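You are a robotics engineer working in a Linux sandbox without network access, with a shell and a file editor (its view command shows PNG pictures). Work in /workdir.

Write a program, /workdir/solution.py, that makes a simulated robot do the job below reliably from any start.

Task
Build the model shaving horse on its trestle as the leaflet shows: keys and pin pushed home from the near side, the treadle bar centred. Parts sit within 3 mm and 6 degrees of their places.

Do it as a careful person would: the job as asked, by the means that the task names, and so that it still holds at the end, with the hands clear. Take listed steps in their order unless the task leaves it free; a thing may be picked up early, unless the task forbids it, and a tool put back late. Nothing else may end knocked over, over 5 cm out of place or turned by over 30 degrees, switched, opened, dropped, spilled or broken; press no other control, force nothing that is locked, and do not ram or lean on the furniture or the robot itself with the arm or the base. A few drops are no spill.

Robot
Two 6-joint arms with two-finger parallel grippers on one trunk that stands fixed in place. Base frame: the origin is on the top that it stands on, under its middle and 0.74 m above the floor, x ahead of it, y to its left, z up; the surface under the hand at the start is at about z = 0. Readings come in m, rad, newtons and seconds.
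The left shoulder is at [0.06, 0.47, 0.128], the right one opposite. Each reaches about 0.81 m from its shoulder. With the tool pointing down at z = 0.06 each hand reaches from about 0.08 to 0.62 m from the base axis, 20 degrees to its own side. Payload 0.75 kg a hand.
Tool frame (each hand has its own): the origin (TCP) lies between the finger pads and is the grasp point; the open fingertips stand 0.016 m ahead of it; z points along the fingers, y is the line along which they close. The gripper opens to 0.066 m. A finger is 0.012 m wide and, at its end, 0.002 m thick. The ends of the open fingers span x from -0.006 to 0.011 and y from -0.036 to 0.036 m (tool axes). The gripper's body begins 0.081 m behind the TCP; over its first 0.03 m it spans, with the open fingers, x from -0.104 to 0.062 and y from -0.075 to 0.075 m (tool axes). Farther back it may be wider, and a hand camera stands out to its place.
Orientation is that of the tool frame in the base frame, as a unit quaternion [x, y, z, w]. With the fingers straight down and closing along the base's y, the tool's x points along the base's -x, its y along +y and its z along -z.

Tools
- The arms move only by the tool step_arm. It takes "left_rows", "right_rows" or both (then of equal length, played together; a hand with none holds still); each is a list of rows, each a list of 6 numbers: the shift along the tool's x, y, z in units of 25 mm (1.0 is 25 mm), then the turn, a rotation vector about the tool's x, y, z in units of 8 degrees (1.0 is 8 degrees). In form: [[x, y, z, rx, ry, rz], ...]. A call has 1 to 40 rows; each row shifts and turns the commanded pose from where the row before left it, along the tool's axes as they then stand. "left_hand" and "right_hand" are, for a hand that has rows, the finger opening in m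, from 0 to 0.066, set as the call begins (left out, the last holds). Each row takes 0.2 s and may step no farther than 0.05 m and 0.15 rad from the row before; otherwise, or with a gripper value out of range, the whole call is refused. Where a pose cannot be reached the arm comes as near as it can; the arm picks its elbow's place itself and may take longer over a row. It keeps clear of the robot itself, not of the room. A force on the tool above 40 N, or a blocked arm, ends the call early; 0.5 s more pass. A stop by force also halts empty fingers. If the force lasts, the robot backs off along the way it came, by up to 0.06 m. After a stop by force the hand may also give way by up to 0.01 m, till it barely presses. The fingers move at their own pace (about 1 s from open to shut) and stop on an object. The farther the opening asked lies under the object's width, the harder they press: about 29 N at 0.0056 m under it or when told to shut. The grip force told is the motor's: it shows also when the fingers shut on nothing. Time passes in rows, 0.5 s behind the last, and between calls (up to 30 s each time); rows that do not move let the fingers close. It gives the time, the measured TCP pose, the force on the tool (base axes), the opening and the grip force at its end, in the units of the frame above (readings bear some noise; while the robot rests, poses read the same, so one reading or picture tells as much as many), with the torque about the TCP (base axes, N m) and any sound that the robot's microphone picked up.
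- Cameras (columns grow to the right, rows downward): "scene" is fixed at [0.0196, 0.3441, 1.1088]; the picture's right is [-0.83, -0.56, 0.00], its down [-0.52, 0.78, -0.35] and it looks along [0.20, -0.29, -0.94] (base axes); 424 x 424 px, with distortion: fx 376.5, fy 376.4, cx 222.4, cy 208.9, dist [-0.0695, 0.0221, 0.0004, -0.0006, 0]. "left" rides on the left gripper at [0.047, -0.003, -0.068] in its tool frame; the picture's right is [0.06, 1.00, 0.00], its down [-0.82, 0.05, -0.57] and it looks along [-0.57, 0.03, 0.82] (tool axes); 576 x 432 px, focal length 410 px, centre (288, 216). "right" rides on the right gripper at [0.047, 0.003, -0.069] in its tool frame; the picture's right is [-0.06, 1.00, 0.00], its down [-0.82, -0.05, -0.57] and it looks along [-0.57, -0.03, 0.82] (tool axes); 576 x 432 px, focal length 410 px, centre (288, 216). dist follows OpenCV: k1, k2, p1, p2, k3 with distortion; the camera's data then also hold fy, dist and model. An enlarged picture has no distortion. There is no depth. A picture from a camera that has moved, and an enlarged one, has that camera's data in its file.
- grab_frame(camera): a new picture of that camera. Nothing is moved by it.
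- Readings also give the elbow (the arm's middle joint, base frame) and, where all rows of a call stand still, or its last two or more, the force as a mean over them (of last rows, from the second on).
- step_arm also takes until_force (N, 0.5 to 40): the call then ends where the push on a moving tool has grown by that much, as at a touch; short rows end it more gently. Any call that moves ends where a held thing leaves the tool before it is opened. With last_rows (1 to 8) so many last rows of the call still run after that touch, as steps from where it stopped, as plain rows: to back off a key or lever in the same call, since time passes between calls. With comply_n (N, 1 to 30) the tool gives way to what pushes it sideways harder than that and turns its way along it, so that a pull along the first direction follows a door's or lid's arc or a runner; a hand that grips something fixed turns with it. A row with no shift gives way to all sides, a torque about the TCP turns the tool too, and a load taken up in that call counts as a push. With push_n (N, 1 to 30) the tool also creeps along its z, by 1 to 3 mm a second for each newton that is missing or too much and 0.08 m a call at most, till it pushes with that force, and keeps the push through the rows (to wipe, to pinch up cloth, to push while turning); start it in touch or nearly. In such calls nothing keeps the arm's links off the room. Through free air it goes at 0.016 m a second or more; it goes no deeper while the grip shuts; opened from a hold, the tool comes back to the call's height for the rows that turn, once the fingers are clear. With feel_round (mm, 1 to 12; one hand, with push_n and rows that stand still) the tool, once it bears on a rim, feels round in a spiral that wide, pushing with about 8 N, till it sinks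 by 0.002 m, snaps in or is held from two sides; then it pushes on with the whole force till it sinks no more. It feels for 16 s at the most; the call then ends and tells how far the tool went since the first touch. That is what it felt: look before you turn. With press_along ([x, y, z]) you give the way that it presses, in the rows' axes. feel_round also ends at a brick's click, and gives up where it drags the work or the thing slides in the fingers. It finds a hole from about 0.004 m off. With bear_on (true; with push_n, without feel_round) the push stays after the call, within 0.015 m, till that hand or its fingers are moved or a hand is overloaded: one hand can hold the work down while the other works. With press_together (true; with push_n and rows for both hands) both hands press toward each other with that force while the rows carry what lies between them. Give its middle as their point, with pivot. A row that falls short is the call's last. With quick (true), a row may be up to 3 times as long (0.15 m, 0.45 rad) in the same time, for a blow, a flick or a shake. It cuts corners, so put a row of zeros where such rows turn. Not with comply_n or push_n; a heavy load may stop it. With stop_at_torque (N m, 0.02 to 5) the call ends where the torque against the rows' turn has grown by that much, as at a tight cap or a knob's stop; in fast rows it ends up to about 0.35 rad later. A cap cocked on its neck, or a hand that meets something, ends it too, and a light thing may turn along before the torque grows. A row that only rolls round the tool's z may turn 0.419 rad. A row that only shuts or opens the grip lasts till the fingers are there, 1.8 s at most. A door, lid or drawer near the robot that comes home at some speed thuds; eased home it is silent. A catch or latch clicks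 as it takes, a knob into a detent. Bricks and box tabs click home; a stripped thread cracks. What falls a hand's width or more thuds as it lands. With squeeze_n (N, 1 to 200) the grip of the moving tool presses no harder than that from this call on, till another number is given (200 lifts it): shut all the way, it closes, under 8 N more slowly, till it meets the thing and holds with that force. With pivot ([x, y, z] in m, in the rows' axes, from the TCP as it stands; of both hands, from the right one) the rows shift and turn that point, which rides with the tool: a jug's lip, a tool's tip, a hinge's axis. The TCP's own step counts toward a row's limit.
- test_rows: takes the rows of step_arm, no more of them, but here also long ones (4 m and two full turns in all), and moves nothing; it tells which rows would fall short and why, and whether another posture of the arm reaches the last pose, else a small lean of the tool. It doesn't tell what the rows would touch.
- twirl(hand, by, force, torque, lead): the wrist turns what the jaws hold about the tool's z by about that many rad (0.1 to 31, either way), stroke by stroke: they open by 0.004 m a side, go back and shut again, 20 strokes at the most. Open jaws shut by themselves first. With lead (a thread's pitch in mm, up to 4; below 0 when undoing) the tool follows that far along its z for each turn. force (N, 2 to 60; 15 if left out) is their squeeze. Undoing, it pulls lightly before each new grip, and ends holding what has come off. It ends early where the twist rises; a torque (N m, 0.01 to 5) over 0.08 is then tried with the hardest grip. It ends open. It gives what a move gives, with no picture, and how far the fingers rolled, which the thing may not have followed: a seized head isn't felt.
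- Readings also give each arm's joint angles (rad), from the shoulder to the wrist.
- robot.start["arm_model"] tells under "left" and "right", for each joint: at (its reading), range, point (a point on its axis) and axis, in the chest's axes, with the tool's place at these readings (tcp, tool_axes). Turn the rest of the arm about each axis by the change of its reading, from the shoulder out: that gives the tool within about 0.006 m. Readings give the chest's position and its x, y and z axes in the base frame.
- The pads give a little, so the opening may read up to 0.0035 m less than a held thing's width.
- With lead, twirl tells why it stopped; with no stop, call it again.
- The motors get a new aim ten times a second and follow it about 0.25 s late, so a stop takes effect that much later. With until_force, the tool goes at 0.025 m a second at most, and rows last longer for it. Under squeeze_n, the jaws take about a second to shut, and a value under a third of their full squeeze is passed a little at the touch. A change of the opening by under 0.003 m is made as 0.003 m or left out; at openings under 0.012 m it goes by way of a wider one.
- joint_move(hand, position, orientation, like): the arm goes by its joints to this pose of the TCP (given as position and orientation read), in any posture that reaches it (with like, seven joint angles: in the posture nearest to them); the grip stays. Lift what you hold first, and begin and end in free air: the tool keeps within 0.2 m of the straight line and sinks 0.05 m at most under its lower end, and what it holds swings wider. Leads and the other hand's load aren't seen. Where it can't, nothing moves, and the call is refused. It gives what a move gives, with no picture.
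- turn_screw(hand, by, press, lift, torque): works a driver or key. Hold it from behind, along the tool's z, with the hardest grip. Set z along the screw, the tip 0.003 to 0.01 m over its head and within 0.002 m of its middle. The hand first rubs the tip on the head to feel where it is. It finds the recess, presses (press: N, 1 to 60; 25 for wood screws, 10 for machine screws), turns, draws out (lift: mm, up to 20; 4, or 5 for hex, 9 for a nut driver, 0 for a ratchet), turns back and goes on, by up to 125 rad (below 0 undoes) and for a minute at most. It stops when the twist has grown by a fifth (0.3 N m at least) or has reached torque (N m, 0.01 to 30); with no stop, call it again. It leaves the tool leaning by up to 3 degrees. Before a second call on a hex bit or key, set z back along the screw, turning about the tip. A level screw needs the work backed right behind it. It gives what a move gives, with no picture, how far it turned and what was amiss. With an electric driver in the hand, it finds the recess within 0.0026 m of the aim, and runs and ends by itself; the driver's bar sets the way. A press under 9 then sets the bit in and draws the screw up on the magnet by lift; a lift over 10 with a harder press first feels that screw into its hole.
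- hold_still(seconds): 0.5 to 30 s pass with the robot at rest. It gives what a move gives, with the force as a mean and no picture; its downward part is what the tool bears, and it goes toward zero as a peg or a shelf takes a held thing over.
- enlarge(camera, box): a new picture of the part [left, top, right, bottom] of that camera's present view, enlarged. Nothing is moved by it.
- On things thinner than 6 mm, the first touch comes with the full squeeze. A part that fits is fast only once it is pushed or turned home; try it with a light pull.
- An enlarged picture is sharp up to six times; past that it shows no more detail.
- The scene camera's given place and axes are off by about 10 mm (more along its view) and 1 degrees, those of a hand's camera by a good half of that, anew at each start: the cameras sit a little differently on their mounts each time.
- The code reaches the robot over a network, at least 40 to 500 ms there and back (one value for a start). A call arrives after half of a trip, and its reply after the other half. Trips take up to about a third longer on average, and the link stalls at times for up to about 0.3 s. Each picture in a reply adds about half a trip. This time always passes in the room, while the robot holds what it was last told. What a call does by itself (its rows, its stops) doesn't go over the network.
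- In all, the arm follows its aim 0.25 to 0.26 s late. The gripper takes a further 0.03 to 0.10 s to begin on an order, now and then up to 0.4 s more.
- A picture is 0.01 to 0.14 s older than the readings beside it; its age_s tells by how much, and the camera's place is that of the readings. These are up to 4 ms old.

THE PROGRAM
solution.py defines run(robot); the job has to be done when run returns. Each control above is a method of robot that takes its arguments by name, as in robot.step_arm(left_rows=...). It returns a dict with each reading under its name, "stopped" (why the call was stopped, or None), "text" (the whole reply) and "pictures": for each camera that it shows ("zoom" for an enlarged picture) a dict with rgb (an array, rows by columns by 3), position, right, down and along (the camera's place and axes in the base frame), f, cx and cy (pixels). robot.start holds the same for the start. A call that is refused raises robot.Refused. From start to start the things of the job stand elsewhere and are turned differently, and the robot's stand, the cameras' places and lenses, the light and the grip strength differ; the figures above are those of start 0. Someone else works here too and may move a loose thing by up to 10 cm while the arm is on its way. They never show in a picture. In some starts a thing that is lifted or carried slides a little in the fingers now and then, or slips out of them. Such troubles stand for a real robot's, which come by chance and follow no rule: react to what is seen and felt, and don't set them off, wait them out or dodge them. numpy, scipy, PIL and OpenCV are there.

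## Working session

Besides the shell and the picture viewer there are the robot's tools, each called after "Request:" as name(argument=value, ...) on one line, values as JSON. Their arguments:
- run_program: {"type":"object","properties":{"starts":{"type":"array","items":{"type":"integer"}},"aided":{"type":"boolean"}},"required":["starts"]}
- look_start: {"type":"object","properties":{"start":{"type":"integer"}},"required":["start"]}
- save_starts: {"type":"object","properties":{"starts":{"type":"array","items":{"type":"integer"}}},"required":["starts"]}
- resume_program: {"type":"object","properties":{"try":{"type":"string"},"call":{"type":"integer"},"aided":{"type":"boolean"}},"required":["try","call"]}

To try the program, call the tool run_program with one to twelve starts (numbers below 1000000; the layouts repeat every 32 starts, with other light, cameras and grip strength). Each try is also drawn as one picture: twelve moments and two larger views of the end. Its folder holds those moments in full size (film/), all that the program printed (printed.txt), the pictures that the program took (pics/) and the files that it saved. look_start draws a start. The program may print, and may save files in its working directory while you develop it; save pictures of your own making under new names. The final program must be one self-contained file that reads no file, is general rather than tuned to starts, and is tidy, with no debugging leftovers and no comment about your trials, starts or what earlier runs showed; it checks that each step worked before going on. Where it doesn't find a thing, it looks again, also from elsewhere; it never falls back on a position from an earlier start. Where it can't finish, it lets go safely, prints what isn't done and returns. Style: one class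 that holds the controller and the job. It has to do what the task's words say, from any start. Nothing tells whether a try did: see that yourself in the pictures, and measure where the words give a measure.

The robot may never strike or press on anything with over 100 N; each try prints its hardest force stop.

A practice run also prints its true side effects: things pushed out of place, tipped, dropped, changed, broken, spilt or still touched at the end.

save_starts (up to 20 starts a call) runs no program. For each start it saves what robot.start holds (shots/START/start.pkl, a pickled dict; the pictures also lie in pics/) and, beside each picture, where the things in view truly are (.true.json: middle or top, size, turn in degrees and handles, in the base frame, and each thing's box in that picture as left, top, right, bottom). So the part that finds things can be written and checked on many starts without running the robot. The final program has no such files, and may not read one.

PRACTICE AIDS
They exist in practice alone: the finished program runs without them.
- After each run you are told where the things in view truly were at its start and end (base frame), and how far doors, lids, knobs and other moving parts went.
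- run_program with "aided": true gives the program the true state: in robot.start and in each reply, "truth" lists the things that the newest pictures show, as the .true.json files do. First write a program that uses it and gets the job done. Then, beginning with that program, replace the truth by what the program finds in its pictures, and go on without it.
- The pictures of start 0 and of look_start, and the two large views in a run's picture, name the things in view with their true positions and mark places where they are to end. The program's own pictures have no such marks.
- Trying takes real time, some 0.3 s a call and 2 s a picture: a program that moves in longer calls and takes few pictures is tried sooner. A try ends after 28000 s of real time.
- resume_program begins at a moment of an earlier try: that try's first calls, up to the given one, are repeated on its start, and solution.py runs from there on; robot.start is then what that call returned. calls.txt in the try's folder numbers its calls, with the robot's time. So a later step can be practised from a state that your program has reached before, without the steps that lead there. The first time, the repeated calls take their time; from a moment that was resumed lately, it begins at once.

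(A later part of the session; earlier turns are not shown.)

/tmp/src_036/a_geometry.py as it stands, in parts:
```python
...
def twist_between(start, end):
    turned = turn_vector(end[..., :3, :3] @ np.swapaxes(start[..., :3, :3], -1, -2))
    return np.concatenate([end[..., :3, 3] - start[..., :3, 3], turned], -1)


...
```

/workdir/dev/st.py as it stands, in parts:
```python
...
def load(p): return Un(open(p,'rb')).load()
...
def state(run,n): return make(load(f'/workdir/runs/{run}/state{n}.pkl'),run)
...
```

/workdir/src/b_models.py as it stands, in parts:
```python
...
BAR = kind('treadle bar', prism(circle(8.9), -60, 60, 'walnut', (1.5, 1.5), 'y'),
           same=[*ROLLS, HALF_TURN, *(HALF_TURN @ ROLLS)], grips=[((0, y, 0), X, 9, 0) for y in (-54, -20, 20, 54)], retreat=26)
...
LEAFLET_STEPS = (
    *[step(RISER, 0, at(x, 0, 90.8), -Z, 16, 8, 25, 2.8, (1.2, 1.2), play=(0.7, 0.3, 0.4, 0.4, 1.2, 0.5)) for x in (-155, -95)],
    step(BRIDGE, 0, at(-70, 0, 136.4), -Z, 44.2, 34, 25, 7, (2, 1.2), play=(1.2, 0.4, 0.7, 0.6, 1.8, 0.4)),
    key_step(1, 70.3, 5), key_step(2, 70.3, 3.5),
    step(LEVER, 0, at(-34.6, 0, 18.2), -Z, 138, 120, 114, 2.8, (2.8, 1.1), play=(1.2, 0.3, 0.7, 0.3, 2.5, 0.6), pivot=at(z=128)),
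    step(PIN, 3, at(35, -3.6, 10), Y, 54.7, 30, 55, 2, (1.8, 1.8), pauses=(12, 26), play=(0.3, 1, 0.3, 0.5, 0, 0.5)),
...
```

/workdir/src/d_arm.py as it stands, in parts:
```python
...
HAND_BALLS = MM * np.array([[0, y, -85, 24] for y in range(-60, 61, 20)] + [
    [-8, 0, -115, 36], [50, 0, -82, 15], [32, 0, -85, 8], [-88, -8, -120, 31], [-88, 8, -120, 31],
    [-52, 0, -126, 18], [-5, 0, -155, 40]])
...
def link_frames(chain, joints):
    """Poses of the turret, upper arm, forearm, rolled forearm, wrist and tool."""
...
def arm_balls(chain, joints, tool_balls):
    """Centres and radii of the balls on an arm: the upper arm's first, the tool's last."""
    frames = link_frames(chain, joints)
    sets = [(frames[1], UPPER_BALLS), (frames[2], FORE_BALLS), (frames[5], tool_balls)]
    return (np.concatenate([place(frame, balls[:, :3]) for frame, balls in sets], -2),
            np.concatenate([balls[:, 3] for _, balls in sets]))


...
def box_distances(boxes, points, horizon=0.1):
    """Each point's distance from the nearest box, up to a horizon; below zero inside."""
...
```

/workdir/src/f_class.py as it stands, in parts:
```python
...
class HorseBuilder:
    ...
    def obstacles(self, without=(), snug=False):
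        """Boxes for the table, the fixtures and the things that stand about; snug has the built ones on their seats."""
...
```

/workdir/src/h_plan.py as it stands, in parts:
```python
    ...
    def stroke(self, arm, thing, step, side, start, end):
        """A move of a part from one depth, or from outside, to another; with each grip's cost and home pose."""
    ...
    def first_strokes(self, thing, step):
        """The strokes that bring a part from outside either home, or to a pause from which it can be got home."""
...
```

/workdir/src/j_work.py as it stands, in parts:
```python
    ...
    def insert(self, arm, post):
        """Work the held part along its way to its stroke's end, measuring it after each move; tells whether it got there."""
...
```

```bash
cd /workdir && ./ov 037_start154 2 209 219 205 207; W=170 ./lg 037_start159 928 1125 | grep -v approach
```

```text
928 === checkpoint 928 key
928 > inspect key:loose@[20. -18.7 1.6]
934 locate #167 sh 0.90 col 0.74 m 84 d [0.1 0. 0.][-0. 0. -0.1] arm [-0.1 -0. -1.4][-0.1 0. 0.] 
934 locate #168 sh 0.57 col 0.56 m 29 d [0.1 1. -0.1][0.1 0.1 -7.7] arm [-0.1 -1. 2.6][-0.2 -0.4 0.8] 
934 < inspect (6s)
934 plan key:loose@[20. -18.7 1.6] R cost 8.7 at [0. -15.6 8.3] z [-0.7 -0. -0.7] w 8 relay 
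934 > pick R key:loose@[20. -18.7 1.6]
937 locate #169 sh 0.84 col 0.89 m 46 d [0.5 0.5 0.][-0.1 0. 0.] arm [-0.5 -0.5 -1.3][0.2 -0.1 0.] 
940 glide R by [-13.4 0.7 -15.3] left [-0.2 -1. -0.2][-0.2 0.1 -0.1] 
941 locate #170 sh 0.87 col 0.88 m 50 d [0.3 -0. 0.1][-0.1 0. -0.] arm [-0. 0. -0.1][0. -0. 0.] 
946 squeeze gap 7.0 
947 glide R by [0. 0. 40.] left [-0.1 0.5 0.9][0.2 -0.1 -0.3] 
948 fit_grip sh 0.93 gain 0.59 gap 7.0 [-0.4 -0.2 -0.3][-0. 0. -0.1]#171 
948 < pick (10s)
948 > put_down R
954 glide R by [-0.1 0.8 -13.4] left [0.4 -0.4 -6.9][-0.4 -0.4 0.1] 
954 > release R loose
958 glide R by [26.4 -6.6 29.3] left [-0.6 0.7 1.][0.1 0.3 -0.2] 
958 < release 
958 < put_down (7s)
959 === checkpoint 959 key
959 > inspect key:loose@[15.1 -1.9 0.5]
962 locate #172 sh 0.95 col 0.80 m 92 d [-0.4 -0.5 0.][0.1 -0. -0.3] arm [0.4 0.5 -1.2][-0.3 0.1 -0.] 
962 locate #173 sh 0.49 col 0.56 m 26 d [-0.1 -0.4 0.][0. 0.1 -0.1] arm [0.1 0.4 -1.8][-0.2 -0.3 0.] 
962 < inspect 
962 plan key:loose@[15.1 -1.9 0.5] L cost 3.5 at [0. -14.1 10.3] z [-0.7 0.2 -0.7] w 8 side 1 end 0 
962 > pick L key:loose@[15.1 -1.9 0.5]
967 locate #174 sh 0.86 col 0.96 m 58 d [0.1 -0.3 0.][-0. 0. 0.2] arm [-0.1 0.3 -0.4][0. -0. -0.] 
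970 glide L by [-13. 2.3 -13.4] left [0.2 0.1 -1.3][0.1 0. 0.3] 
971 locate #175 sh 0.78 col 0.98 m 50 d [0.5 0. 0.1][0. -0. 0.2] arm [-0. -0. -0.2][0. 0. -0.] 
976 squeeze gap 7.0 
977 glide L by [0. 0. 40.] left [0.6 0.6 -0.5][0.2 0.1 0.3] 
978 fit_grip sh 0.86 gain 0.16 gap 7.0 [0.5 0.2 -0.5][0.1 -0.5 -0.2]#176 
978 < pick (11s)
982 look_on eyes [-5.9 -22.2 1.2] [15.9 -15.9 4.8] (8s)
984 > insert L
989 A #177 sh 0.79/0.81 [102. 88. 72.][38. 525. 565.] arm [0.4 -0.9 -1.1][0.3 -0.3 -0.3] grip [-0.2 -0.1 0.7][0.1 3.3 0.2] creep 0.9 
989 depth 50.4 off [0. 0. 1.] ang [-3.1 0. -0.] ERR [-1.8 -0. -0.] 
1004 A #178 sh 0.75/0.78 [95. 54. 95.][54. 553. 445.] arm [0.5 0.4 1.2][-0. 0.2 0.4] grip [-1. -0. 0.6][0.1 0.4 0.1] creep 1.7 
1004 depth 37.8 off [-0.3 0. 2.7] ang [-0.4 -0.1 0.] ERR [-1.5 -0. 0.1] 
1018 A #179 sh 0.76/0.81 [101. 103. 72.][72. 446. 536.] arm [0.1 -0.4 -0.2][0. 0.3 -0.3] grip [0.1 -0. -0.4][-0.1 -0.6 0.1] creep 0.3 
1018 depth 38.5 off [0.1 0. -0.5] ang [1. 0.1 -0.5] ERR [-1.5 -0.5 0.4] 
1019 glide L by [-7.3 1.6 0.] left [-0.2 0.5 -1.9][0.3 0.2 -0.1] 
1021 A #180 sh 0.73/0.75 [96. 53.][63. 541.] arm [0.1 0.3 -0.2][0.1 0. 0.] grip [0.2 0. 0.3][-0.1 -0.6 -0.1] creep 0.0 
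1021 depth 31.7 off [-0.1 0. 1.4] ang [1.3 0.5 -0.5] ERR [-1.5 0.1 0.9] 
1022 glide L by [-9. 2.3 -1.4] left [-0.4 -1.2 1.1][-0.3 -0.1 -0.1] 
1024 A #181 sh 0.72/0.77 [77. 53.][70. 515.] arm [0.1 -0.3 -0.][-0.1 -0.1 0.1] grip [-0.1 0.1 0.2][-0.1 0.1 -0.] creep 0.0 
1024 depth 23.2 off [0.3 0. -1.3] ang [0. -0.4 -0.1] ERR [-1.4 -0.6 0.9] 
1025 glide L by [-8.8 1.7 0.4] left [-2.1 -1.1 -3.][0.3 0.3 -0.3] 
1027 fit_grip sh 0.73 gain 0.10 gap 7.0 [0.5 -0. -1.1][0.1 -0.7 -0.2]#182 
1027 A #183 sh 0.72/0.74 [59. 43.][77. 547.] arm [0.9 -0.6 -0.3][0.1 0.2 -0.] grip [0.2 0.1 -0.4][-0.1 0. 0.] creep 0.0 
1027 depth 17.9 off [0.2 0. 2.3] ang [0.3 -0.1 0.2] ERR [-1.3 -1.8 0.4] 
1028 glide L by [-8.9 1.6 -3.] left [-2.2 -0.3 -4.9][0.2 0.6 0.1] 
1030 fit_grip sh 0.69 gain 0.12 gap 7.0 [0.1 -0.1 -0.1][0. -2.6 -0.]#184 
1030 A #185 sh 0.53/0.69 [49. 42.][59. 389.] arm [-0.2 0.8 -0.1][0.2 0.2 0.3] grip [-0.7 -0.4 2.][0.4 0.3 -0.3] creep 0.0 
1030 depth 10.8 off [3. 0. 1.3] ang [-1.3 1.3 0.9] ERR [-0.8 0. -1.] 
1031 glide L by [-6.6 -2.7 -2.8] left [-5.7 -1.2 -2.9][0.5 0.7 -0.1] 
1033 A #186 sh 0.56/0.64 [50. 40.][78. 420.] arm [0.1 0.2 -0.4][0. -0. -0.1] grip [-0.2 0. 0.3][-0. -0. -0.] creep 0.0 
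1033 depth 10.3 off [3.4 0. 1.6] ang [-0.7 0.9 0.] ERR [0.3 -0.1 -1.5] 
1034 wiggle L r 2.3 left [-5.7 -2.1 -3.3][-0.2 0.9 -0.1] 
1036 A #187 sh 0.65/0.60 [56. 30.][63. 528.] arm [-0.3 0.1 0.7][-0.1 -0.1 -0.] grip [-0.1 -0. 0.2][0. 0.5 -0.] creep 0.0 
1036 depth 11.2 off [2.6 0.1 3.1] ang [-1. -1. -0.3] ERR [-0.7 -0.5 -0.4] 
1037 glide L by [3.8 -3. -3.4] left [-0.1 -1.1 -2.][-0.1 -0.1 -0.2] 
1039 A #188 sh 0.67/0.79 [70. 48.][118. 484.] arm [1.3 -0.9 -0.2][-0.1 0.1 0.1] grip [0.1 0.3 -0.3][-1.5 2.5 0.3] creep 0.0 
1039 depth 16.4 off [0.1 0. 1.1] ang [-2.4 0.8 -0.6] ERR [-1.6 -3.5 -0.4] 
1040 glide L by [-8.1 1.8 -3.7] left [-3.2 0.3 -4.5][0.6 0.9 0.1] 
1042 A #189 sh 0.65/0.66 [50. 39.][76. 547.] arm [0.4 0.5 -0.6][0.1 0.2 -0.2] grip [-0.2 -0. 0.7][0.1 0.3 -0.1] creep 0.0 
1042 depth 11.9 off [2.2 0.1 1.7] ang [-0.9 0.7 -0.6] ERR [-0.9 -1.9 -0.6] 
1043 glide L by [-7.9 -0.4 -3.1] left [-4.7 -1.8 -3.6][0.1 0.9 -0.2] 
1045 A #190 sh 0.67/0.63 [46. 37.][103. 548.] arm [0. 0.8 -0.][-0. 0.1 0.1] grip [-0.2 -0. 0.3][0.1 -0.1 -0.1] creep 0.0 
1045 depth 8.6 off [3.9 0.1 1.8] ang [-0.6 -0. 0.4] ERR [0. -0.7 -1.5] 
1046 glide L by [-3.7 -3.6 -2.5] left [-3.7 -3.3 -2.6][-0.2 0.5 -0.3] 
1048 A #191 sh 0.69/0.67 [58. 40.][109. 569.] arm [0.2 0.1 0.1][-0. 0.2 0.1] grip [-0.1 0. 0.1][0.1 -0.2 -0.1] creep 0.0 
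1048 depth 8.9 off [3.9 0.1 1.9] ang [-0.1 -0.4 0.6] ERR [-0. -1. -1.4] 
1049 wiggle L r 3.0 left [-6.4 -1.4 -2.8][0. 0.8 -0.1] 
1051 A #192 sh 0.66/0.67 [55. 37.][86. 547.] arm [0.4 0.2 -0.2][-0.1 0. -0.1] grip [-0.1 0. -0.1][0. -0.1 -0.] creep 0.0 
1051 depth 9.9 off [3.1 0. 1.7] ang [-1.1 0.6 0.1] ERR [0.9 -2.1 -1.5] 
1052 glide L by [3.6 -4.2 -2.1] left [-2.2 -1.9 -0.3][0.1 -0.2 -0.5] 
1054 A #193 sh 0.66/0.72 [67. 35.][143. 465.] arm [0.3 -1. 0.5][-0. 0.1 -0.1] grip [0.1 0. -0.2][-0.1 0.1 0.] creep 0.0 
1054 depth 15.4 off [0.2 -0. 1.6] ang [-0.1 0.1 0.8] ERR [-0.9 -4.1 -0.2] 
1055 glide L by [-8.9 1.1 -2.6] left [-2.1 -1.2 -4.6][0.3 0.5 -0.5] 
1057 A #194 sh 0.68/0.61 [46. 35.][98. 570.] arm [-0.2 0.8 -0.8][0.1 -0. 0.1] grip [-0.2 0. 0.3][0.1 0.3 -0.1] creep 0.0 
1057 depth 8.9 off [3.3 0. 2.2] ang [-0.4 -0.1 0.1] ERR [0.7 -0.9 -1.4] 
1058 glide L by [-4.3 -2.5 -2.9] left [-4.7 -1.7 -2.7][0.3 0.6 -0.1] 
1060 A #195 sh 0.67/0.65 [52. 35.][104. 544.] arm [0.1 0.5 -0.1][-0.1 -0.1 -0.1] grip [-0.1 0. 0.1][0.1 -0.1 -0.1] creep 0.0 
1060 depth 9.4 off [2.9 0. 1.6] ang [-0.7 0.7 0.4] ERR [1.4 -1.5 -1.9] 
1061 wiggle L r 3.7 left [-6.5 -1.8 -2.7][-0.2 0.6 -0.2] 
1063 fit_grip sh 0.81 gain 0.16 gap 7.0 [-0.6 0. 1.4][0. 1. -0.1]#196 
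1063 A #197 sh 0.66/0.77 [65. 41.][100. 522.] arm [-0.2 -0.4 0.9][-0.1 -0. 0.1] grip [-0.5 0.1 1.3][0. 1.6 -0.1] creep 0.0 
1063 depth 10.5 off [1.7 0. 0.8] ang [-2.4 -0.6 0.6] ERR [0.1 -3. -1.2] 
1064 glide L by [4.3 -2.9 -2.1] left [0.4 0. -0.6][0.3 -0.3 0.2] 
1066 A #198 sh 0.68/0.74 [61. 41.][167. 478.] arm [0. -0.7 0.][-0.1 -0.1 -0.2] grip [0.1 -0. -0.2][-0. 0.9 0.] creep 0.0 
1066 depth 13.6 off [-0.2 -0. 0.9] ang [-1.1 0.6 -0.5] ERR [-0.3 -3.1 -0.9] 
1067 glide L by [-8.4 2.2 -2.5] left [-2.7 -0.6 -3.5][0.4 0.5 -0.2] 
1069 fit_grip sh 0.73 gain 0.11 gap 7.0 [-1.6 -0.1 4.4][-0. 2.3 0.1]#199 
1069 A #200 sh 0.64/0.55 [48. 17.][137. 531.] arm [0.5 0.2 -0.4][0.2 0. 0.1] grip [-0.1 -0. 0.2][0. 0.1 -0.] creep 0.0 
1069 depth 8.9 off [1.9 0. 1.7] ang [-0.1 -0.2 -0.1] ERR [0.6 -2.8 -1.3] 
1070 glide L by [-8. -0.1 -2.6] left [-2.8 -2.6 -4.3][0. 0.6 -0.1] 
1072 A #201 sh 0.66/0.66 [46. 44.][133. 561.] arm [0.6 0.5 -0.3][0.1 0.2 0.2] grip [-0.6 -0.2 1.6][0.3 0.8 -0.3] creep 0.0 
1072 depth 5.3 off [3.4 0.1 1.3] ang [-0.9 -0.1 0.6] ERR [1.5 -1.9 -2.6] 
1073 glide L by [-4.7 -2.9 -2.4] left [-3.5 -2. -2.5][0.2 0.4 -0.4] 
1075 A #202 sh 0.67/0.64 [45. 41.][142. 569.] arm [1. 0.3 0.1][0. 0.2 0.] grip [-0. -0. 0.1][0. -0. 0.] creep 0.0 
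1075 depth 5.3 off [3.2 0.1 1.7] ang [-0.3 0.5 0.5] ERR [1.2 -2.9 -2.3] 
1076 wiggle L r 4.3 left [-6.6 -2.3 -1.7][-0.2 0.7 -0.3] 
1078 A #203 sh 0.68/0.68 [49. 37.][132. 555.] arm [-0.1 0. 0.3][-0.2 0. -0.] grip [-0.4 0. -0.5][0. -0.5 -0.] creep 0.0 
1078 depth 5.8 off [3.1 0. 1.6] ang [-0.6 0. 0.7] ERR [1.1 -3.2 -2.6] 
1079 glide L by [3.3 -4.4 -1.6] left [-3.3 -2.6 0.1][-0.1 -0.1 -0.5] 
1079 < insert False (154s)
1079 depth 12.4 off [3. 0. -0.3] ang [0.1 -0.1 0.5] ERR [0.9 -4.8 -2.1] 
1079 > release L started
1083 glide L by [-22.4 3.1 33.] left [0.2 -0.1 -2.4][0.2 0. -0.] 
1083 < release 
1085 find_depth #204 sh 0.22 [34. 2.] depth 12.4 
1085 depth 12.4 off [-0.4 -0. -0.8] ang [0.3 -1.6 0.9] ERR [-0.6 -3.4 -1.1] 
1085 check key:started@[42.1 0.1 19.4] depth 12.4 
1095 find_trestle #205 sh 0.71 [41.5 3.7] 77.7 (9s)
1096 === checkpoint 1096 key
1096 plan_onward key:started@[42. 0.2 19.4] NONE 
1096 > examine key:started@[42. 0.2 19.4]
1101 find_depth #206 sh 0.79 [64.] depth 11.9 
1101 < examine 
1101 depth 11.9 off [-0.4 -0. -1.2] ang [-0.5 -0. 0.2] ERR [-1.2 -0.9 -0.4] 
1101 check key:started@[41.7 0.2 19.5] depth 11.9 
1109 find_trestle #207 sh 0.81 [41.3 3.7] 77.6 (8s)
1110 === checkpoint 1110 key
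1110 plan_onward key:started@[41.5 0.2 19.5] NONE 
1110 > examine key:started@[41.5 0.2 19.5]
1113 find_depth #208 sh 0.37 [31.] depth 11.8 
1113 < examine 
1113 depth 11.8 off [0.3 0. -1.2] ang [-0.3 -1.8 -0.3] ERR [-1.6 -1. -0.7] 
1113 check key:started@[41.5 0.1 19.4] depth 11.8 
1123 find_trestle #209 sh 0.80 [41.3 3.8] 77.6 (8s)
1124 === checkpoint 1124 key
1124 plan_onward key:started@[41.5 0.3 19.4] NONE 
1124 > examine key:started@[41.5 0.3 19.4]
```

View /tmp/m.png

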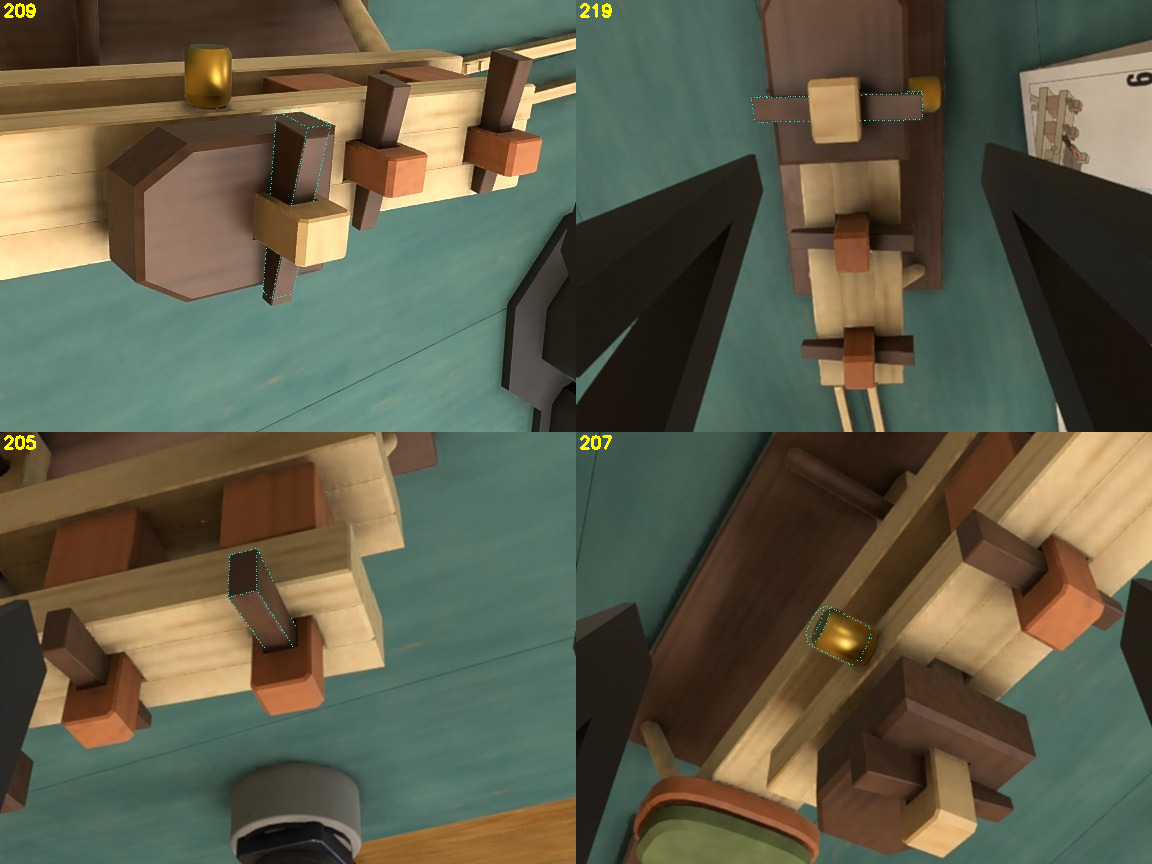

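```bash
cd /workdir && W=170 ./lg 037_start158 645 785 | grep -v -E "approach|fit_grip" | cut -c1-150 | tail -62; echo =====; W=150 ./lg 037_start155 795 895 | grep -E "plan|insert|look_on|travel|put_down|checkp|STOP|TEXT|pick"
```

```text
700 < insert (36s)
700 depth 41.7 off [1.7 0. -0.] ang [0.1 -0.4 -0.2] ERR [2.1 -0.5 -1.3] 
700 > release R started
704 glide R by [1. -13.2 22.4] left [-1. -0.3 1.1][0.1 0. -0.1] 
704 < release 
706 find_depth #119 sh 0.68 [105.] depth 41.9 
706 depth 41.9 off [-0. -0. -2.3] ang [3.5 0. -0.2] ERR [-0.6 -0.6 -1.] 
706 check treadle bar:started@[26.9 0.4 4.1] depth 41.9 
707 === checkpoint 707 treadle bar
707 plan_onward treadle bar:started@[26.9 0.4 4.1] R cost 3.3 at [0. -56.7 10.1] z [0.3 0.5 -0.8] w 9 side 1 end 20 
707 > pick R treadle bar:started@[26.9 0.4 4.1]
709 travel False R 
709 < pick False 
709 > examine treadle bar:started@[26.9 0.4 4.1]
713 find_depth #120 sh 0.77 [82.] depth 43.4 
713 < examine 
713 depth 43.4 off [1.1 -0. -1.2] ang [1.7 -0. 1.4] ERR [0.4 -1.3 0.2] 
713 check treadle bar:started@[26.8 0.4 4.2] depth 43.4 
723 find_trestle #121 sh 0.73 [31.3 -3.1] -88.0 (9s)
724 === checkpoint 724 treadle bar
724 plan_onward treadle bar:started@[26.8 0.3 4.2] R cost 1.7 at [0. 55.4 -10.4] z [0.1 0.5 -0.8] w 9 side 1 end 31 
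724 > pick R treadle bar:started@[26.8 0.3 4.2]
728 A False #122 sh 0.00/0.00 [0.][0.] arm [0. 0. 0.][0. 0. 0.] 
728 < pick False 
728 > examine treadle bar:started@[26.8 0.3 4.2]
734 find_depth #123 sh 0.70 [75.] depth 42.0 
734 < examine (7s)
734 depth 42.0 off [-1.6 -0. -1.5] ang [2.3 0. -2.2] ERR [1. 0.1 -0.] 
734 check treadle bar:started@[27. 0.3 4.2] depth 42.0 (7s)
742 find_trestle #124 sh 0.73 [31.2 -3.2] -87.8 (9s)
743 === checkpoint 743 treadle bar
743 plan_onward treadle bar:started@[26.9 0.2 4.2] R cost 3.4 at [0. 56.7 10.1] z [0.3 0.5 -0.8] w 9 side 1 end 20 
743 > pick R treadle bar:started@[26.9 0.2 4.2]
743 travel False R 
743 < pick False 
743 > examine treadle bar:started@[26.9 0.2 4.2]
746 find_depth #125 sh 0.43 [45.] depth 43.1 
746 < examine 
746 depth 43.1 off [1.4 -0. -1.] ang [1.5 -0. 1.9] ERR [1.1 -1.4 0.3] 
746 check treadle bar:started@[26.8 0.2 4.2] depth 43.1 
756 find_trestle #126 sh 0.73 [31.2 -3.2] -88.0 (10s)
757 === checkpoint 757 treadle bar
757 plan_onward treadle bar:started@[26.8 0.2 4.2] R cost 3.9 at [0. 56.7 10.1] z [0.2 0.5 -0.8] w 9 side 1 end 20 
757 > pick R treadle bar:started@[26.8 0.2 4.2]
760 find_depth #127 sh 0.81 [56.] depth 41.9 
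765 REFUSED joint_move it found no way there; nothing moved
768 REFUSED joint_move it found no way there; nothing moved
768 glide False R by [-6.9 -12.6 21.7] left [-3.4 -9.8 22.7][0.4 -0.3 -0.5] 
768 < pick False (7s)
768 > examine treadle bar:started@[26.9 0.4 4.2]
769 REFUSED joint_move it found no way there; nothing moved
773 find_depth #128 sh 0.70 [75.] depth 41.8 
773 < examine 
773 depth 41.8 off [-1. 0. -1.5] ang [2.6 0. -1.5] ERR [1.9 0.6 -0.4] 
773 check treadle bar:started@[27. 0.2 4.2] depth 41.8 
783 find_trestle #129 sh 0.73 [31.2 -3.2] -87.8 (8s)
784 === checkpoint 784 treadle bar
784 plan_onward treadle bar:started@[27. 0.1 4.2] R cost 4.7 at [0. -56.7 10.1] z [0.3 0.5 -0.8] w 9 side 1 end 20 
784 > pick R treadle bar:started@[27. 0.1 4.2]
784 travel False R 
784 < pick False 
784 > examine treadle bar:started@[27. 0.1 4.2]
=====
795 === checkpoint 795 treadle bar
800 plan treadle bar:loose@[27.6 -26.2 1.6] R cost 16.6 at [0. 54. 10.5] z [0. 0. -1.] w 9 relay 
800 > pick R treadle bar:loose@[27.6 -26.2 1.6]
818 < pick (11s)
818 > put_down R
828 < put_down (9s)
829 === checkpoint 829 treadle bar
832 plan treadle bar:loose@[35.6 -41.7 0.4] R cost 17.8 at [0. 54. 13.] z [0. 0. -1.] w 9 relay 
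832 > pick R treadle bar:loose@[35.6 -41.7 0.4]
848 < pick (10s)
848 > put_down R
861 < put_down (11s)
862 === checkpoint 862 treadle bar
865 plan treadle bar:loose@[50.8 -46.2 0.4] R cost 17.8 at [0. 20. 13.] z [0. 0. -1.] w 9 relay 
865 > pick R treadle bar:loose@[50.8 -46.2 0.4]
881 < pick (9s)
881 > put_down R
891 < put_down (7s)
892 === checkpoint 892 treadle bar
895 plan treadle bar:loose@[51.1 -47.8 0.4] R cost 17.8 at [0. 20. 13.] z [0. 0. -1.] w 9 relay 
895 > pick R treadle bar:loose@[51.1 -47.8 0.4]
```

```bash
cd /workdir && W=170 ./lg 037_start158 784 850 | grep -E "plan|travel|REFUSED|A False|pick|TEXT|STOP"; grep -n "" runs/037_start158/calls.txt | sed -n '762,770p' | cut -c1-260; cat dev/st.py; ./ov 037_start158 2 122 127
```

```text
784 plan_onward treadle bar:started@[27. 0.1 4.2] R cost 4.7 at [0. -56.7 10.1] z [0.3 0.5 -0.8] w 9 side 1 end 20 
784 > pick R treadle bar:started@[27. 0.1 4.2]
784 travel False R 
784 < pick False 
798 plan_onward treadle bar:started@[26.7 0.3 4.2] R cost 1.7 at [0. 55.4 -10.4] z [0.1 0.5 -0.8] w 9 side 1 end 31 
798 > pick R treadle bar:started@[26.7 0.3 4.2]
801 A False #132 sh 0.91/0.00 [0.][10.] arm [0. 0. 0.][0. 0. 0.] 
801 < pick False 
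815 plan_onward treadle bar:started@[26.9 0.2 4.2] R cost 4.8 at [0. -56.7 10.1] z [0.3 0.5 -0.8] w 9 side 1 end 20 
815 > pick R treadle bar:started@[26.9 0.2 4.2]
815 travel False R 
815 < pick False 
829 plan_onward treadle bar:started@[26.7 0.3 4.2] R cost 1.7 at [0. -55.4 10.4] z [0.1 0.5 -0.8] w 9 side 1 end 31 
829 > pick R treadle bar:started@[26.7 0.3 4.2]
833 A False #137 sh 0.84/0.00 [0.][7.] arm [0. 0. 0.][0. 0. 0.] 
833 < pick False 
762:762 1598.8 s step_arm
763:763 1600.7 s step_arm
764:764 1601.5 s step_arm
765:765 1602.5 s step_arm
766:766 1603.3 s step_arm
767:767 1610.6 s step_arm
768:768 1611.7 s joint_move
769:769 1618.1 s step_arm
770:770 1618.2 s enlarge
"""Offline helpers: load the current code and a saved state."""
import sys,glob,pickle,os
os.environ['OMP_NUM_THREADS']='1'
import numpy as np
G={}
exec(''.join(open(f).read() for f in sorted(glob.glob(os.environ.get('SRC','/workdir/src')+'/*.py'))),G)
globals().update({k:v for k,v in G.items() if not k.startswith('__')})
cv2.setNumThreads(1)
np.set_printoptions(precision=2,suppress=True,linewidth=180)
kinds={k.name:k for k in KIT}
class Un(pickle.Unpickler):
    def persistent_load(s,n): return kinds[n]
def load(p): return Un(open(p,'rb')).load()
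def make(d,run):
    e=HorseBuilder.__new__(HorseBuilder); vars(e).update(d); e.robot=Record(start=startof(run))
    for a in e.arms: a.troubles=getattr(a,'troubles',[])
    for t,st in zip(e.parts[1:],LEAFLET_STEPS):
        if t is not None and getattr(t,'stroke',None): t.stroke.step=st
    return e
_s={}
def startof(run):
    if run not in _s: _s[run]=pickle.load(open(f'/workdir/runs/{run}/start.pkl','rb'))
    return _s[run]
def state(run,n): return make(load(f'/workdir/runs/{run}/state{n}.pkl'),run)
def toned(v):
    v.creep=np.eye(4)
    if v.tone is None: v.tone=cv2.GaussianBlur(np.sqrt(v.rgb.astype(np.float32)+8),(0,0),0.7)
    return v
def upgrade(e,args):
    """Old corpus records -> present fields."""
    for a in e.arms: a.doubt=getattr(a,'doubt',1.0 if np.allclose(a.fix,np.eye(4)) else TRACKED)
    def up(v):
        for a in v.arms: a.doubt=getattr(a,'doubt',1.0 if np.allclose(a.fix,np.eye(4)) else TRACKED)
        return e.placed(toned(v))
    return up
```

View /tmp/m.png

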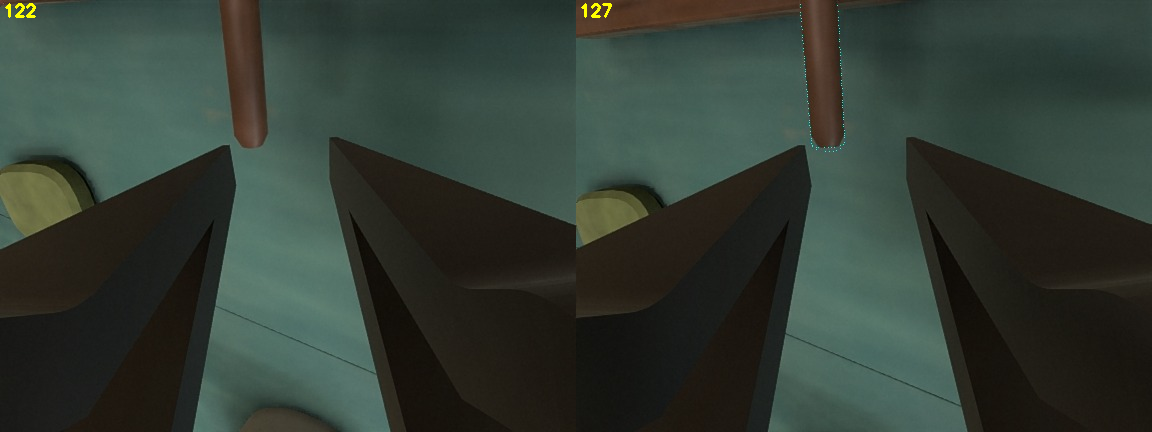

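```bash
cd /workdir && cat > /tmp/e.py <<'E'
import sys; sys.path.insert(0,'/workdir/dev')
from st import *
np.set_printoptions(precision=3)
M=pickle.load(open('/workdir/runs/037_start158/moves.pkl','rb'))
for m in M:
    if 757<=m['n']<=775: print(m['n'],m['arm'],m['by'],m['stop'],'j',m['j'],'cmd',m['cmd'])
e=state('037_start155',829); st=LEAFLET_STEPS[7]; t=[x for x in e.things if x.kind is BAR][0]
S=e.first_strokes(t,st)
for s in S: print(s.arm.name,s.side,s.end,s.costs.min(),np.isfinite(s.costs).sum())
print(e.trestle.frame[:3,3],e.things[1].frame[:3,3],e.walls,[a.chain.offsets for a in e.arms],[twist_between(a.drawn.base,a.chain.base) for a in e.arms])
for arm in e.arms:
  for side in (1,-1):
    for end in (0,.041): print(arm.name,side,end,e.stroke(arm,t,st,side,None,end).costs.min(),[round(e.stroke(arm,t,st,side,a,b).costs.min(),1) for a,b in ((.041,.031),(.031,.02),(.02,.01),(.01,0))])
E
OMP_NUM_THREADS=1 timeout 500 python3 /tmp/e.py; grep -E "REFUSED|TEXT|STOP" runs/037*/log.txt | cut -c1-200 | head -30
```

```text
759 right travel False j [ 1.301  0.198  2.009 -0.271  0.374 -1.58 ] cmd [ 1.298  0.195  2.01  -0.27   0.366 -1.582]
761 right approach False j [ 1.336  0.209  1.979 -0.393  0.417 -1.41 ] cmd [ 1.348  0.207  1.957 -0.43   0.436 -1.358]
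762 right approach False j [ 1.326  0.216  1.976 -0.403  0.408 -1.395] cmd [ 1.336  0.222  1.945 -0.456  0.415 -1.332]
763 right approach False j [ 1.339  0.196  1.979 -0.393  0.424 -1.401] cmd [ 1.357  0.171  1.944 -0.458  0.45  -1.33 ]
765 right approach True j [ 1.339  0.199  1.979 -0.389  0.424 -1.408] cmd [ 1.348  0.204  1.944 -0.422  0.43  -1.375]
766 right relax False j [ 1.339  0.199  1.982 -0.356  0.428 -1.449] cmd [ 1.348  0.204  1.944 -0.422  0.43  -1.375]
768 right glide True j [ 1.343  0.192  1.993 -0.342  0.429 -1.464] cmd [ 1.361  0.167  1.995 -0.34   0.454 -1.466]
770 right travel False j [ 0.285 -0.46   1.792  0.079  1.379 -0.054] cmd [ 0.3   -0.502  1.728  0.058  1.448 -0.023]
772 left travel False j [ 0.968 -0.159  2.573  1.923  0.52  -1.107] cmd [ 0.972 -0.157  2.577  1.926  0.519 -1.106]
775 right travel False j [ 0.302 -0.497  1.749  0.047  1.445 -0.031] cmd [ 0.303 -0.514  1.724  0.045  1.452 -0.025]
left 1 0.0 inf 0
right 1 0.0 inf 0
left -1 0.0 inf 0
right -1 0.0 inf 0
left -1 0.041 inf 0
right -1 0.041 inf 0
[0.299 0.031 0.   ] [ 0.524 -0.072  0.   ] [0.69  0.649] [array([ 0.002, -0.003, -0.002, -0.028,  0.038,  0.006]), array([-0.007, -0.001,  0.   ,  0.045,  0.03 , -0.004])] [array([-0.   ,  0.001,  0.002,  0.007,  0.006, -0.002]), array([ 0.   , -0.001,  0.002, -0.003,  0.003, -0.007])]
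left 1 0 inf [np.float64(2.3), np.float64(3.7), np.float64(7.2), np.float64(inf)]
left 1 0.041 5.528834329622443 [np.float64(2.3), np.float64(3.7), np.float64(7.2), np.float64(inf)]
left -1 0 inf [np.float64(3.3), np.float64(inf), np.float64(5.7), np.float64(8.5)]
left -1 0.041 inf [np.float64(3.3), np.float64(inf), np.float64(5.7), np.float64(8.5)]
right 1 0 inf [np.float64(3.0), np.float64(inf), np.float64(inf), np.float64(inf)]
right 1 0.041 8.709389904768393 [np.float64(3.0), np.float64(inf), np.float64(inf), np.float64(inf)]
right -1 0 inf [np.float64(inf), np.float64(inf), np.float64(inf), np.float64(inf)]
right -1 0.041 inf [np.float64(inf), np.float64(inf), np.float64(inf), np.float64(inf)]
runs/037_start155/log.txt:[183 423s]   TEXT the left forearm leant on something, up to 7 N
runs/037_start155/log.txt:[184 423s]   TEXT the left forearm leant on something, up to 13 N
runs/037_start155/log.txt:[185 424s]   TEXT the left forearm leant on something, up to 9 N
runs/037_start155/log.txt:[186 425s]   TEXT the left forearm leant on something, up to 9 N
runs/037_start155/log.txt:[188 427s]   TEXT the left forearm leant on something, up to 11 N
runs/037_start155/log.txt:[190 428s]  TEXT the left forearm leant on something, up to 11 N
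runs/037_start155/log.txt:[191 430s]  TEXT the left forearm leant on something, up to 8 N
runs/037_start158/log.txt:[764 1079s]   TEXT right hand out of reach, approached as far as the arm can: row 1 (row 1: the arm would meet the robot's body; short by 0.005 m and 0.0 rad)
runs/037_start158/log.txt:[765 1079s]   REFUSED joint_move it found no way there; nothing moved
runs/037_start158/log.txt:[767 1079s]   TEXT right hand out of reach, approached as far as the arm can: row 1 (row 1: the arm would meet the robot's body; short by 0.009 m and 0.017 rad)
runs/037_start158/log.txt:[768 1079s]   REFUSED joint_move it found no way there; nothing moved
runs/037_start158/log.txt:[769 1080s]   REFUSED joint_move it found no way there; nothing moved
```

```bash
cd /workdir && W=170 ./lg 037_start155 157 200 | grep -v fit_grip; cat > /tmp/e.py <<'E'
import sys; sys.path.insert(0,'/workdir/dev')
from st import *
np.set_printoptions(precision=3)
M=pickle.load(open('/workdir/runs/037_start155/moves.pkl','rb'))
e=state('037_start155',157)
for m in M:
    if 176<=m['n']<=193:
        arm=e.arms[m['arm']=='right']; F=link_frames(arm.chain,m['j'])
        c,r=arm_balls(arm.chain,m['j'],HAND_BALLS); d=box_distances(e.obstacles(),c)-r
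        print(m['n'],m['arm'],m['by'],'j',m['j'],'elbow',F[2][:3,3],'wrist',F[4][:3,3],'tcp',F[5][:3,3],'room',d[:11].min(),d[:11].argmin())
print([(a.name,a.joints,link_frames(a.chain,a.joints)[5][:3,3]) for a in e.arms])
E
OMP_NUM_THREADS=1 timeout 500 python3 /tmp/e.py
```

```text
157 === checkpoint 157 riser
157 > inspect riser:loose@[59.8 18. 0.]
162 locate #11 sh 0.77 col 0.88 m 153 d [0.2 -0.3 0.][0.2 0.1 0.3] arm [-0.2 0.4 -0.6][-0.5 -0.1 -0.] 
162 locate #12 sh 0.79 col 0.88 m 161 d [0.2 -0.2 0.][0.1 0.1 0.2] arm [-0.2 0.3 -0.6][-0.4 -0.1 -0.] 
166 MOUTH 0.10 eye [0.6 0.3 0.2] face [0.6 0.2 0.1] #13
166 < inspect (9s)
166 plan riser:loose@[59.8 17.9 0.] L cost 10.7 at [0. 2.7 41.5] z [-0. -0.4 -0.9] w 30 side 1 end 0 
166 > pick L riser:loose@[59.8 17.9 0.]
170 locate #14 sh 0.74 col 0.82 m 78 d [0.6 0.3 0.][-0. -0. -0.2] arm [-0.6 -0.3 -0.5][0.1 0.1 -0.] 
172 approach L left [-0.5 -0.9 8.4][-0.1 -0.5 0.1] 
174 approach L left [-2.4 1.9 -10.1][0.5 1. 0.2] 
176 approach L left [1.2 0.3 11.9][-0.3 -0.8 -0.1] 
178 approach L left [1.6 -0.4 -0.8][-0.1 -0. -0.] 
179 glide L by [1. -8. -19.3] left [-3.2 2. -10.3][0.6 1.2 0.2] 
180 locate #15 sh 0.75 col 0.81 m 93 d [0.1 0.2 -0.1][0.1 0. -0.] arm [-0. -0. 0.2][-0. -0. 0.] 
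182 approach L left [-2.1 1.1 -7.5][0.2 0.4 0.3] 
183 TEXT the left forearm leant on something, up to 7 N
184 TEXT the left forearm leant on something, up to 13 N
184 approach L left [0.9 1.6 0.5][-0.1 -0. 0.2] 
185 TEXT the left forearm leant on something, up to 9 N
186 TEXT the left forearm leant on something, up to 9 N
187 squeeze gap 28.8 
188 TEXT the left forearm leant on something, up to 11 N
188 glide L by [0. 0. 40.] left [-2.6 0.3 -0.1][-0.3 0.2 -0.3] 
189 < pick (19s)
190 TEXT the left forearm leant on something, up to 11 N
191 TEXT the left forearm leant on something, up to 8 N
193 look_on eyes [-4.7 -17.5 14.2] [15.9 -15.9 4.8] 
195 > insert L
176 left approach j [0.347 0.978 0.62  0.407 1.411 1.808] elbow [0.325 0.373 0.247] wrist [0.607 0.269 0.238] tcp [0.599 0.192 0.053] room 0.009412338159823633 5
177 left approach j [0.342 0.952 0.621 0.415 1.421 1.808] elbow [0.323 0.375 0.254] wrist [0.605 0.273 0.253] tcp [0.6   0.193 0.069] room 0.01863995748902257 5
178 left approach j [0.347 0.951 0.63  0.405 1.414 1.808] elbow [0.322 0.374 0.254] wrist [0.604 0.271 0.25 ] tcp [0.599 0.193 0.066] room 0.018112153496024394 5
179 left glide j [0.359 0.977 0.613 0.41  1.379 1.803] elbow [0.324 0.37  0.247] wrist [0.604 0.263 0.24 ] tcp [0.603 0.183 0.057] room 0.010253446258732028 5
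181 left approach j [0.354 0.978 0.607 0.398 1.382 1.815] elbow [0.324 0.371 0.247] wrist [0.605 0.265 0.242] tcp [0.605 0.187 0.058] room 0.01046759906489584 5
182 left approach j [0.362 0.999 0.594 0.405 1.391 1.81 ] elbow [0.326 0.368 0.241] wrist [0.606 0.26  0.233] tcp [0.602 0.182 0.049] room 0.003997367085210278 5
183 left approach j [0.354 0.997 0.618 0.401 1.377 1.812] elbow [0.326 0.37  0.242] wrist [0.607 0.265 0.228] tcp [0.603 0.187 0.043] room 0.0031123310173430743 5
184 left approach j [0.365 0.993 0.632 0.405 1.368 1.806] elbow [0.325 0.367 0.243] wrist [0.604 0.259 0.225] tcp [0.599 0.181 0.041] room 0.0036798023996645057 5
185 left relax j [0.365 0.993 0.639 0.405 1.363 1.806] elbow [0.325 0.367 0.243] wrist [0.604 0.259 0.223] tcp [0.599 0.181 0.039] room 0.0031828592026870023 5
186 left squeeze j [0.365 0.99  0.634 0.405 1.372 1.806] elbow [0.324 0.367 0.243] wrist [0.604 0.259 0.227] tcp [0.598 0.181 0.042] room 0.004557915321451937 5
187 left squeeze j [0.363 0.988 0.634 0.408 1.375 1.805] elbow [0.324 0.368 0.244] wrist [0.604 0.26  0.228] tcp [0.598 0.182 0.044] room 0.0052189893998441095 5
188 left glide j [0.364 1.019 0.438 0.396 1.525 1.871] elbow [0.328 0.367 0.235] wrist [0.606 0.259 0.268] tcp [0.601 0.182 0.084] room 0.00802631710606306 5
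191 left travel j [ 0.29  -0.491  1.763  0.059  1.382 -0.072] elbow [-0.024  0.495  0.423] wrist [0.25  0.411 0.511] tcp [0.328 0.381 0.329] room 0.036583355323486555 0
193 right travel j [0.964 0.29  1.428 0.674 1.073 0.182] elbow [ 0.144 -0.354  0.4  ] wrist [ 0.317 -0.113  0.355] tcp [0.258 0.01  0.209] room 0.03712866114710309 0
[('left', array([ 1.036,  0.307,  1.293, -0.161,  1.855, -0.51 ]), array([0.282, 0.164, 0.204])), ('right', array([ 1.083,  0.094,  2.016,  1.651,  0.763, -0.227]), array([0.162, 0.011, 0.212]))]
```

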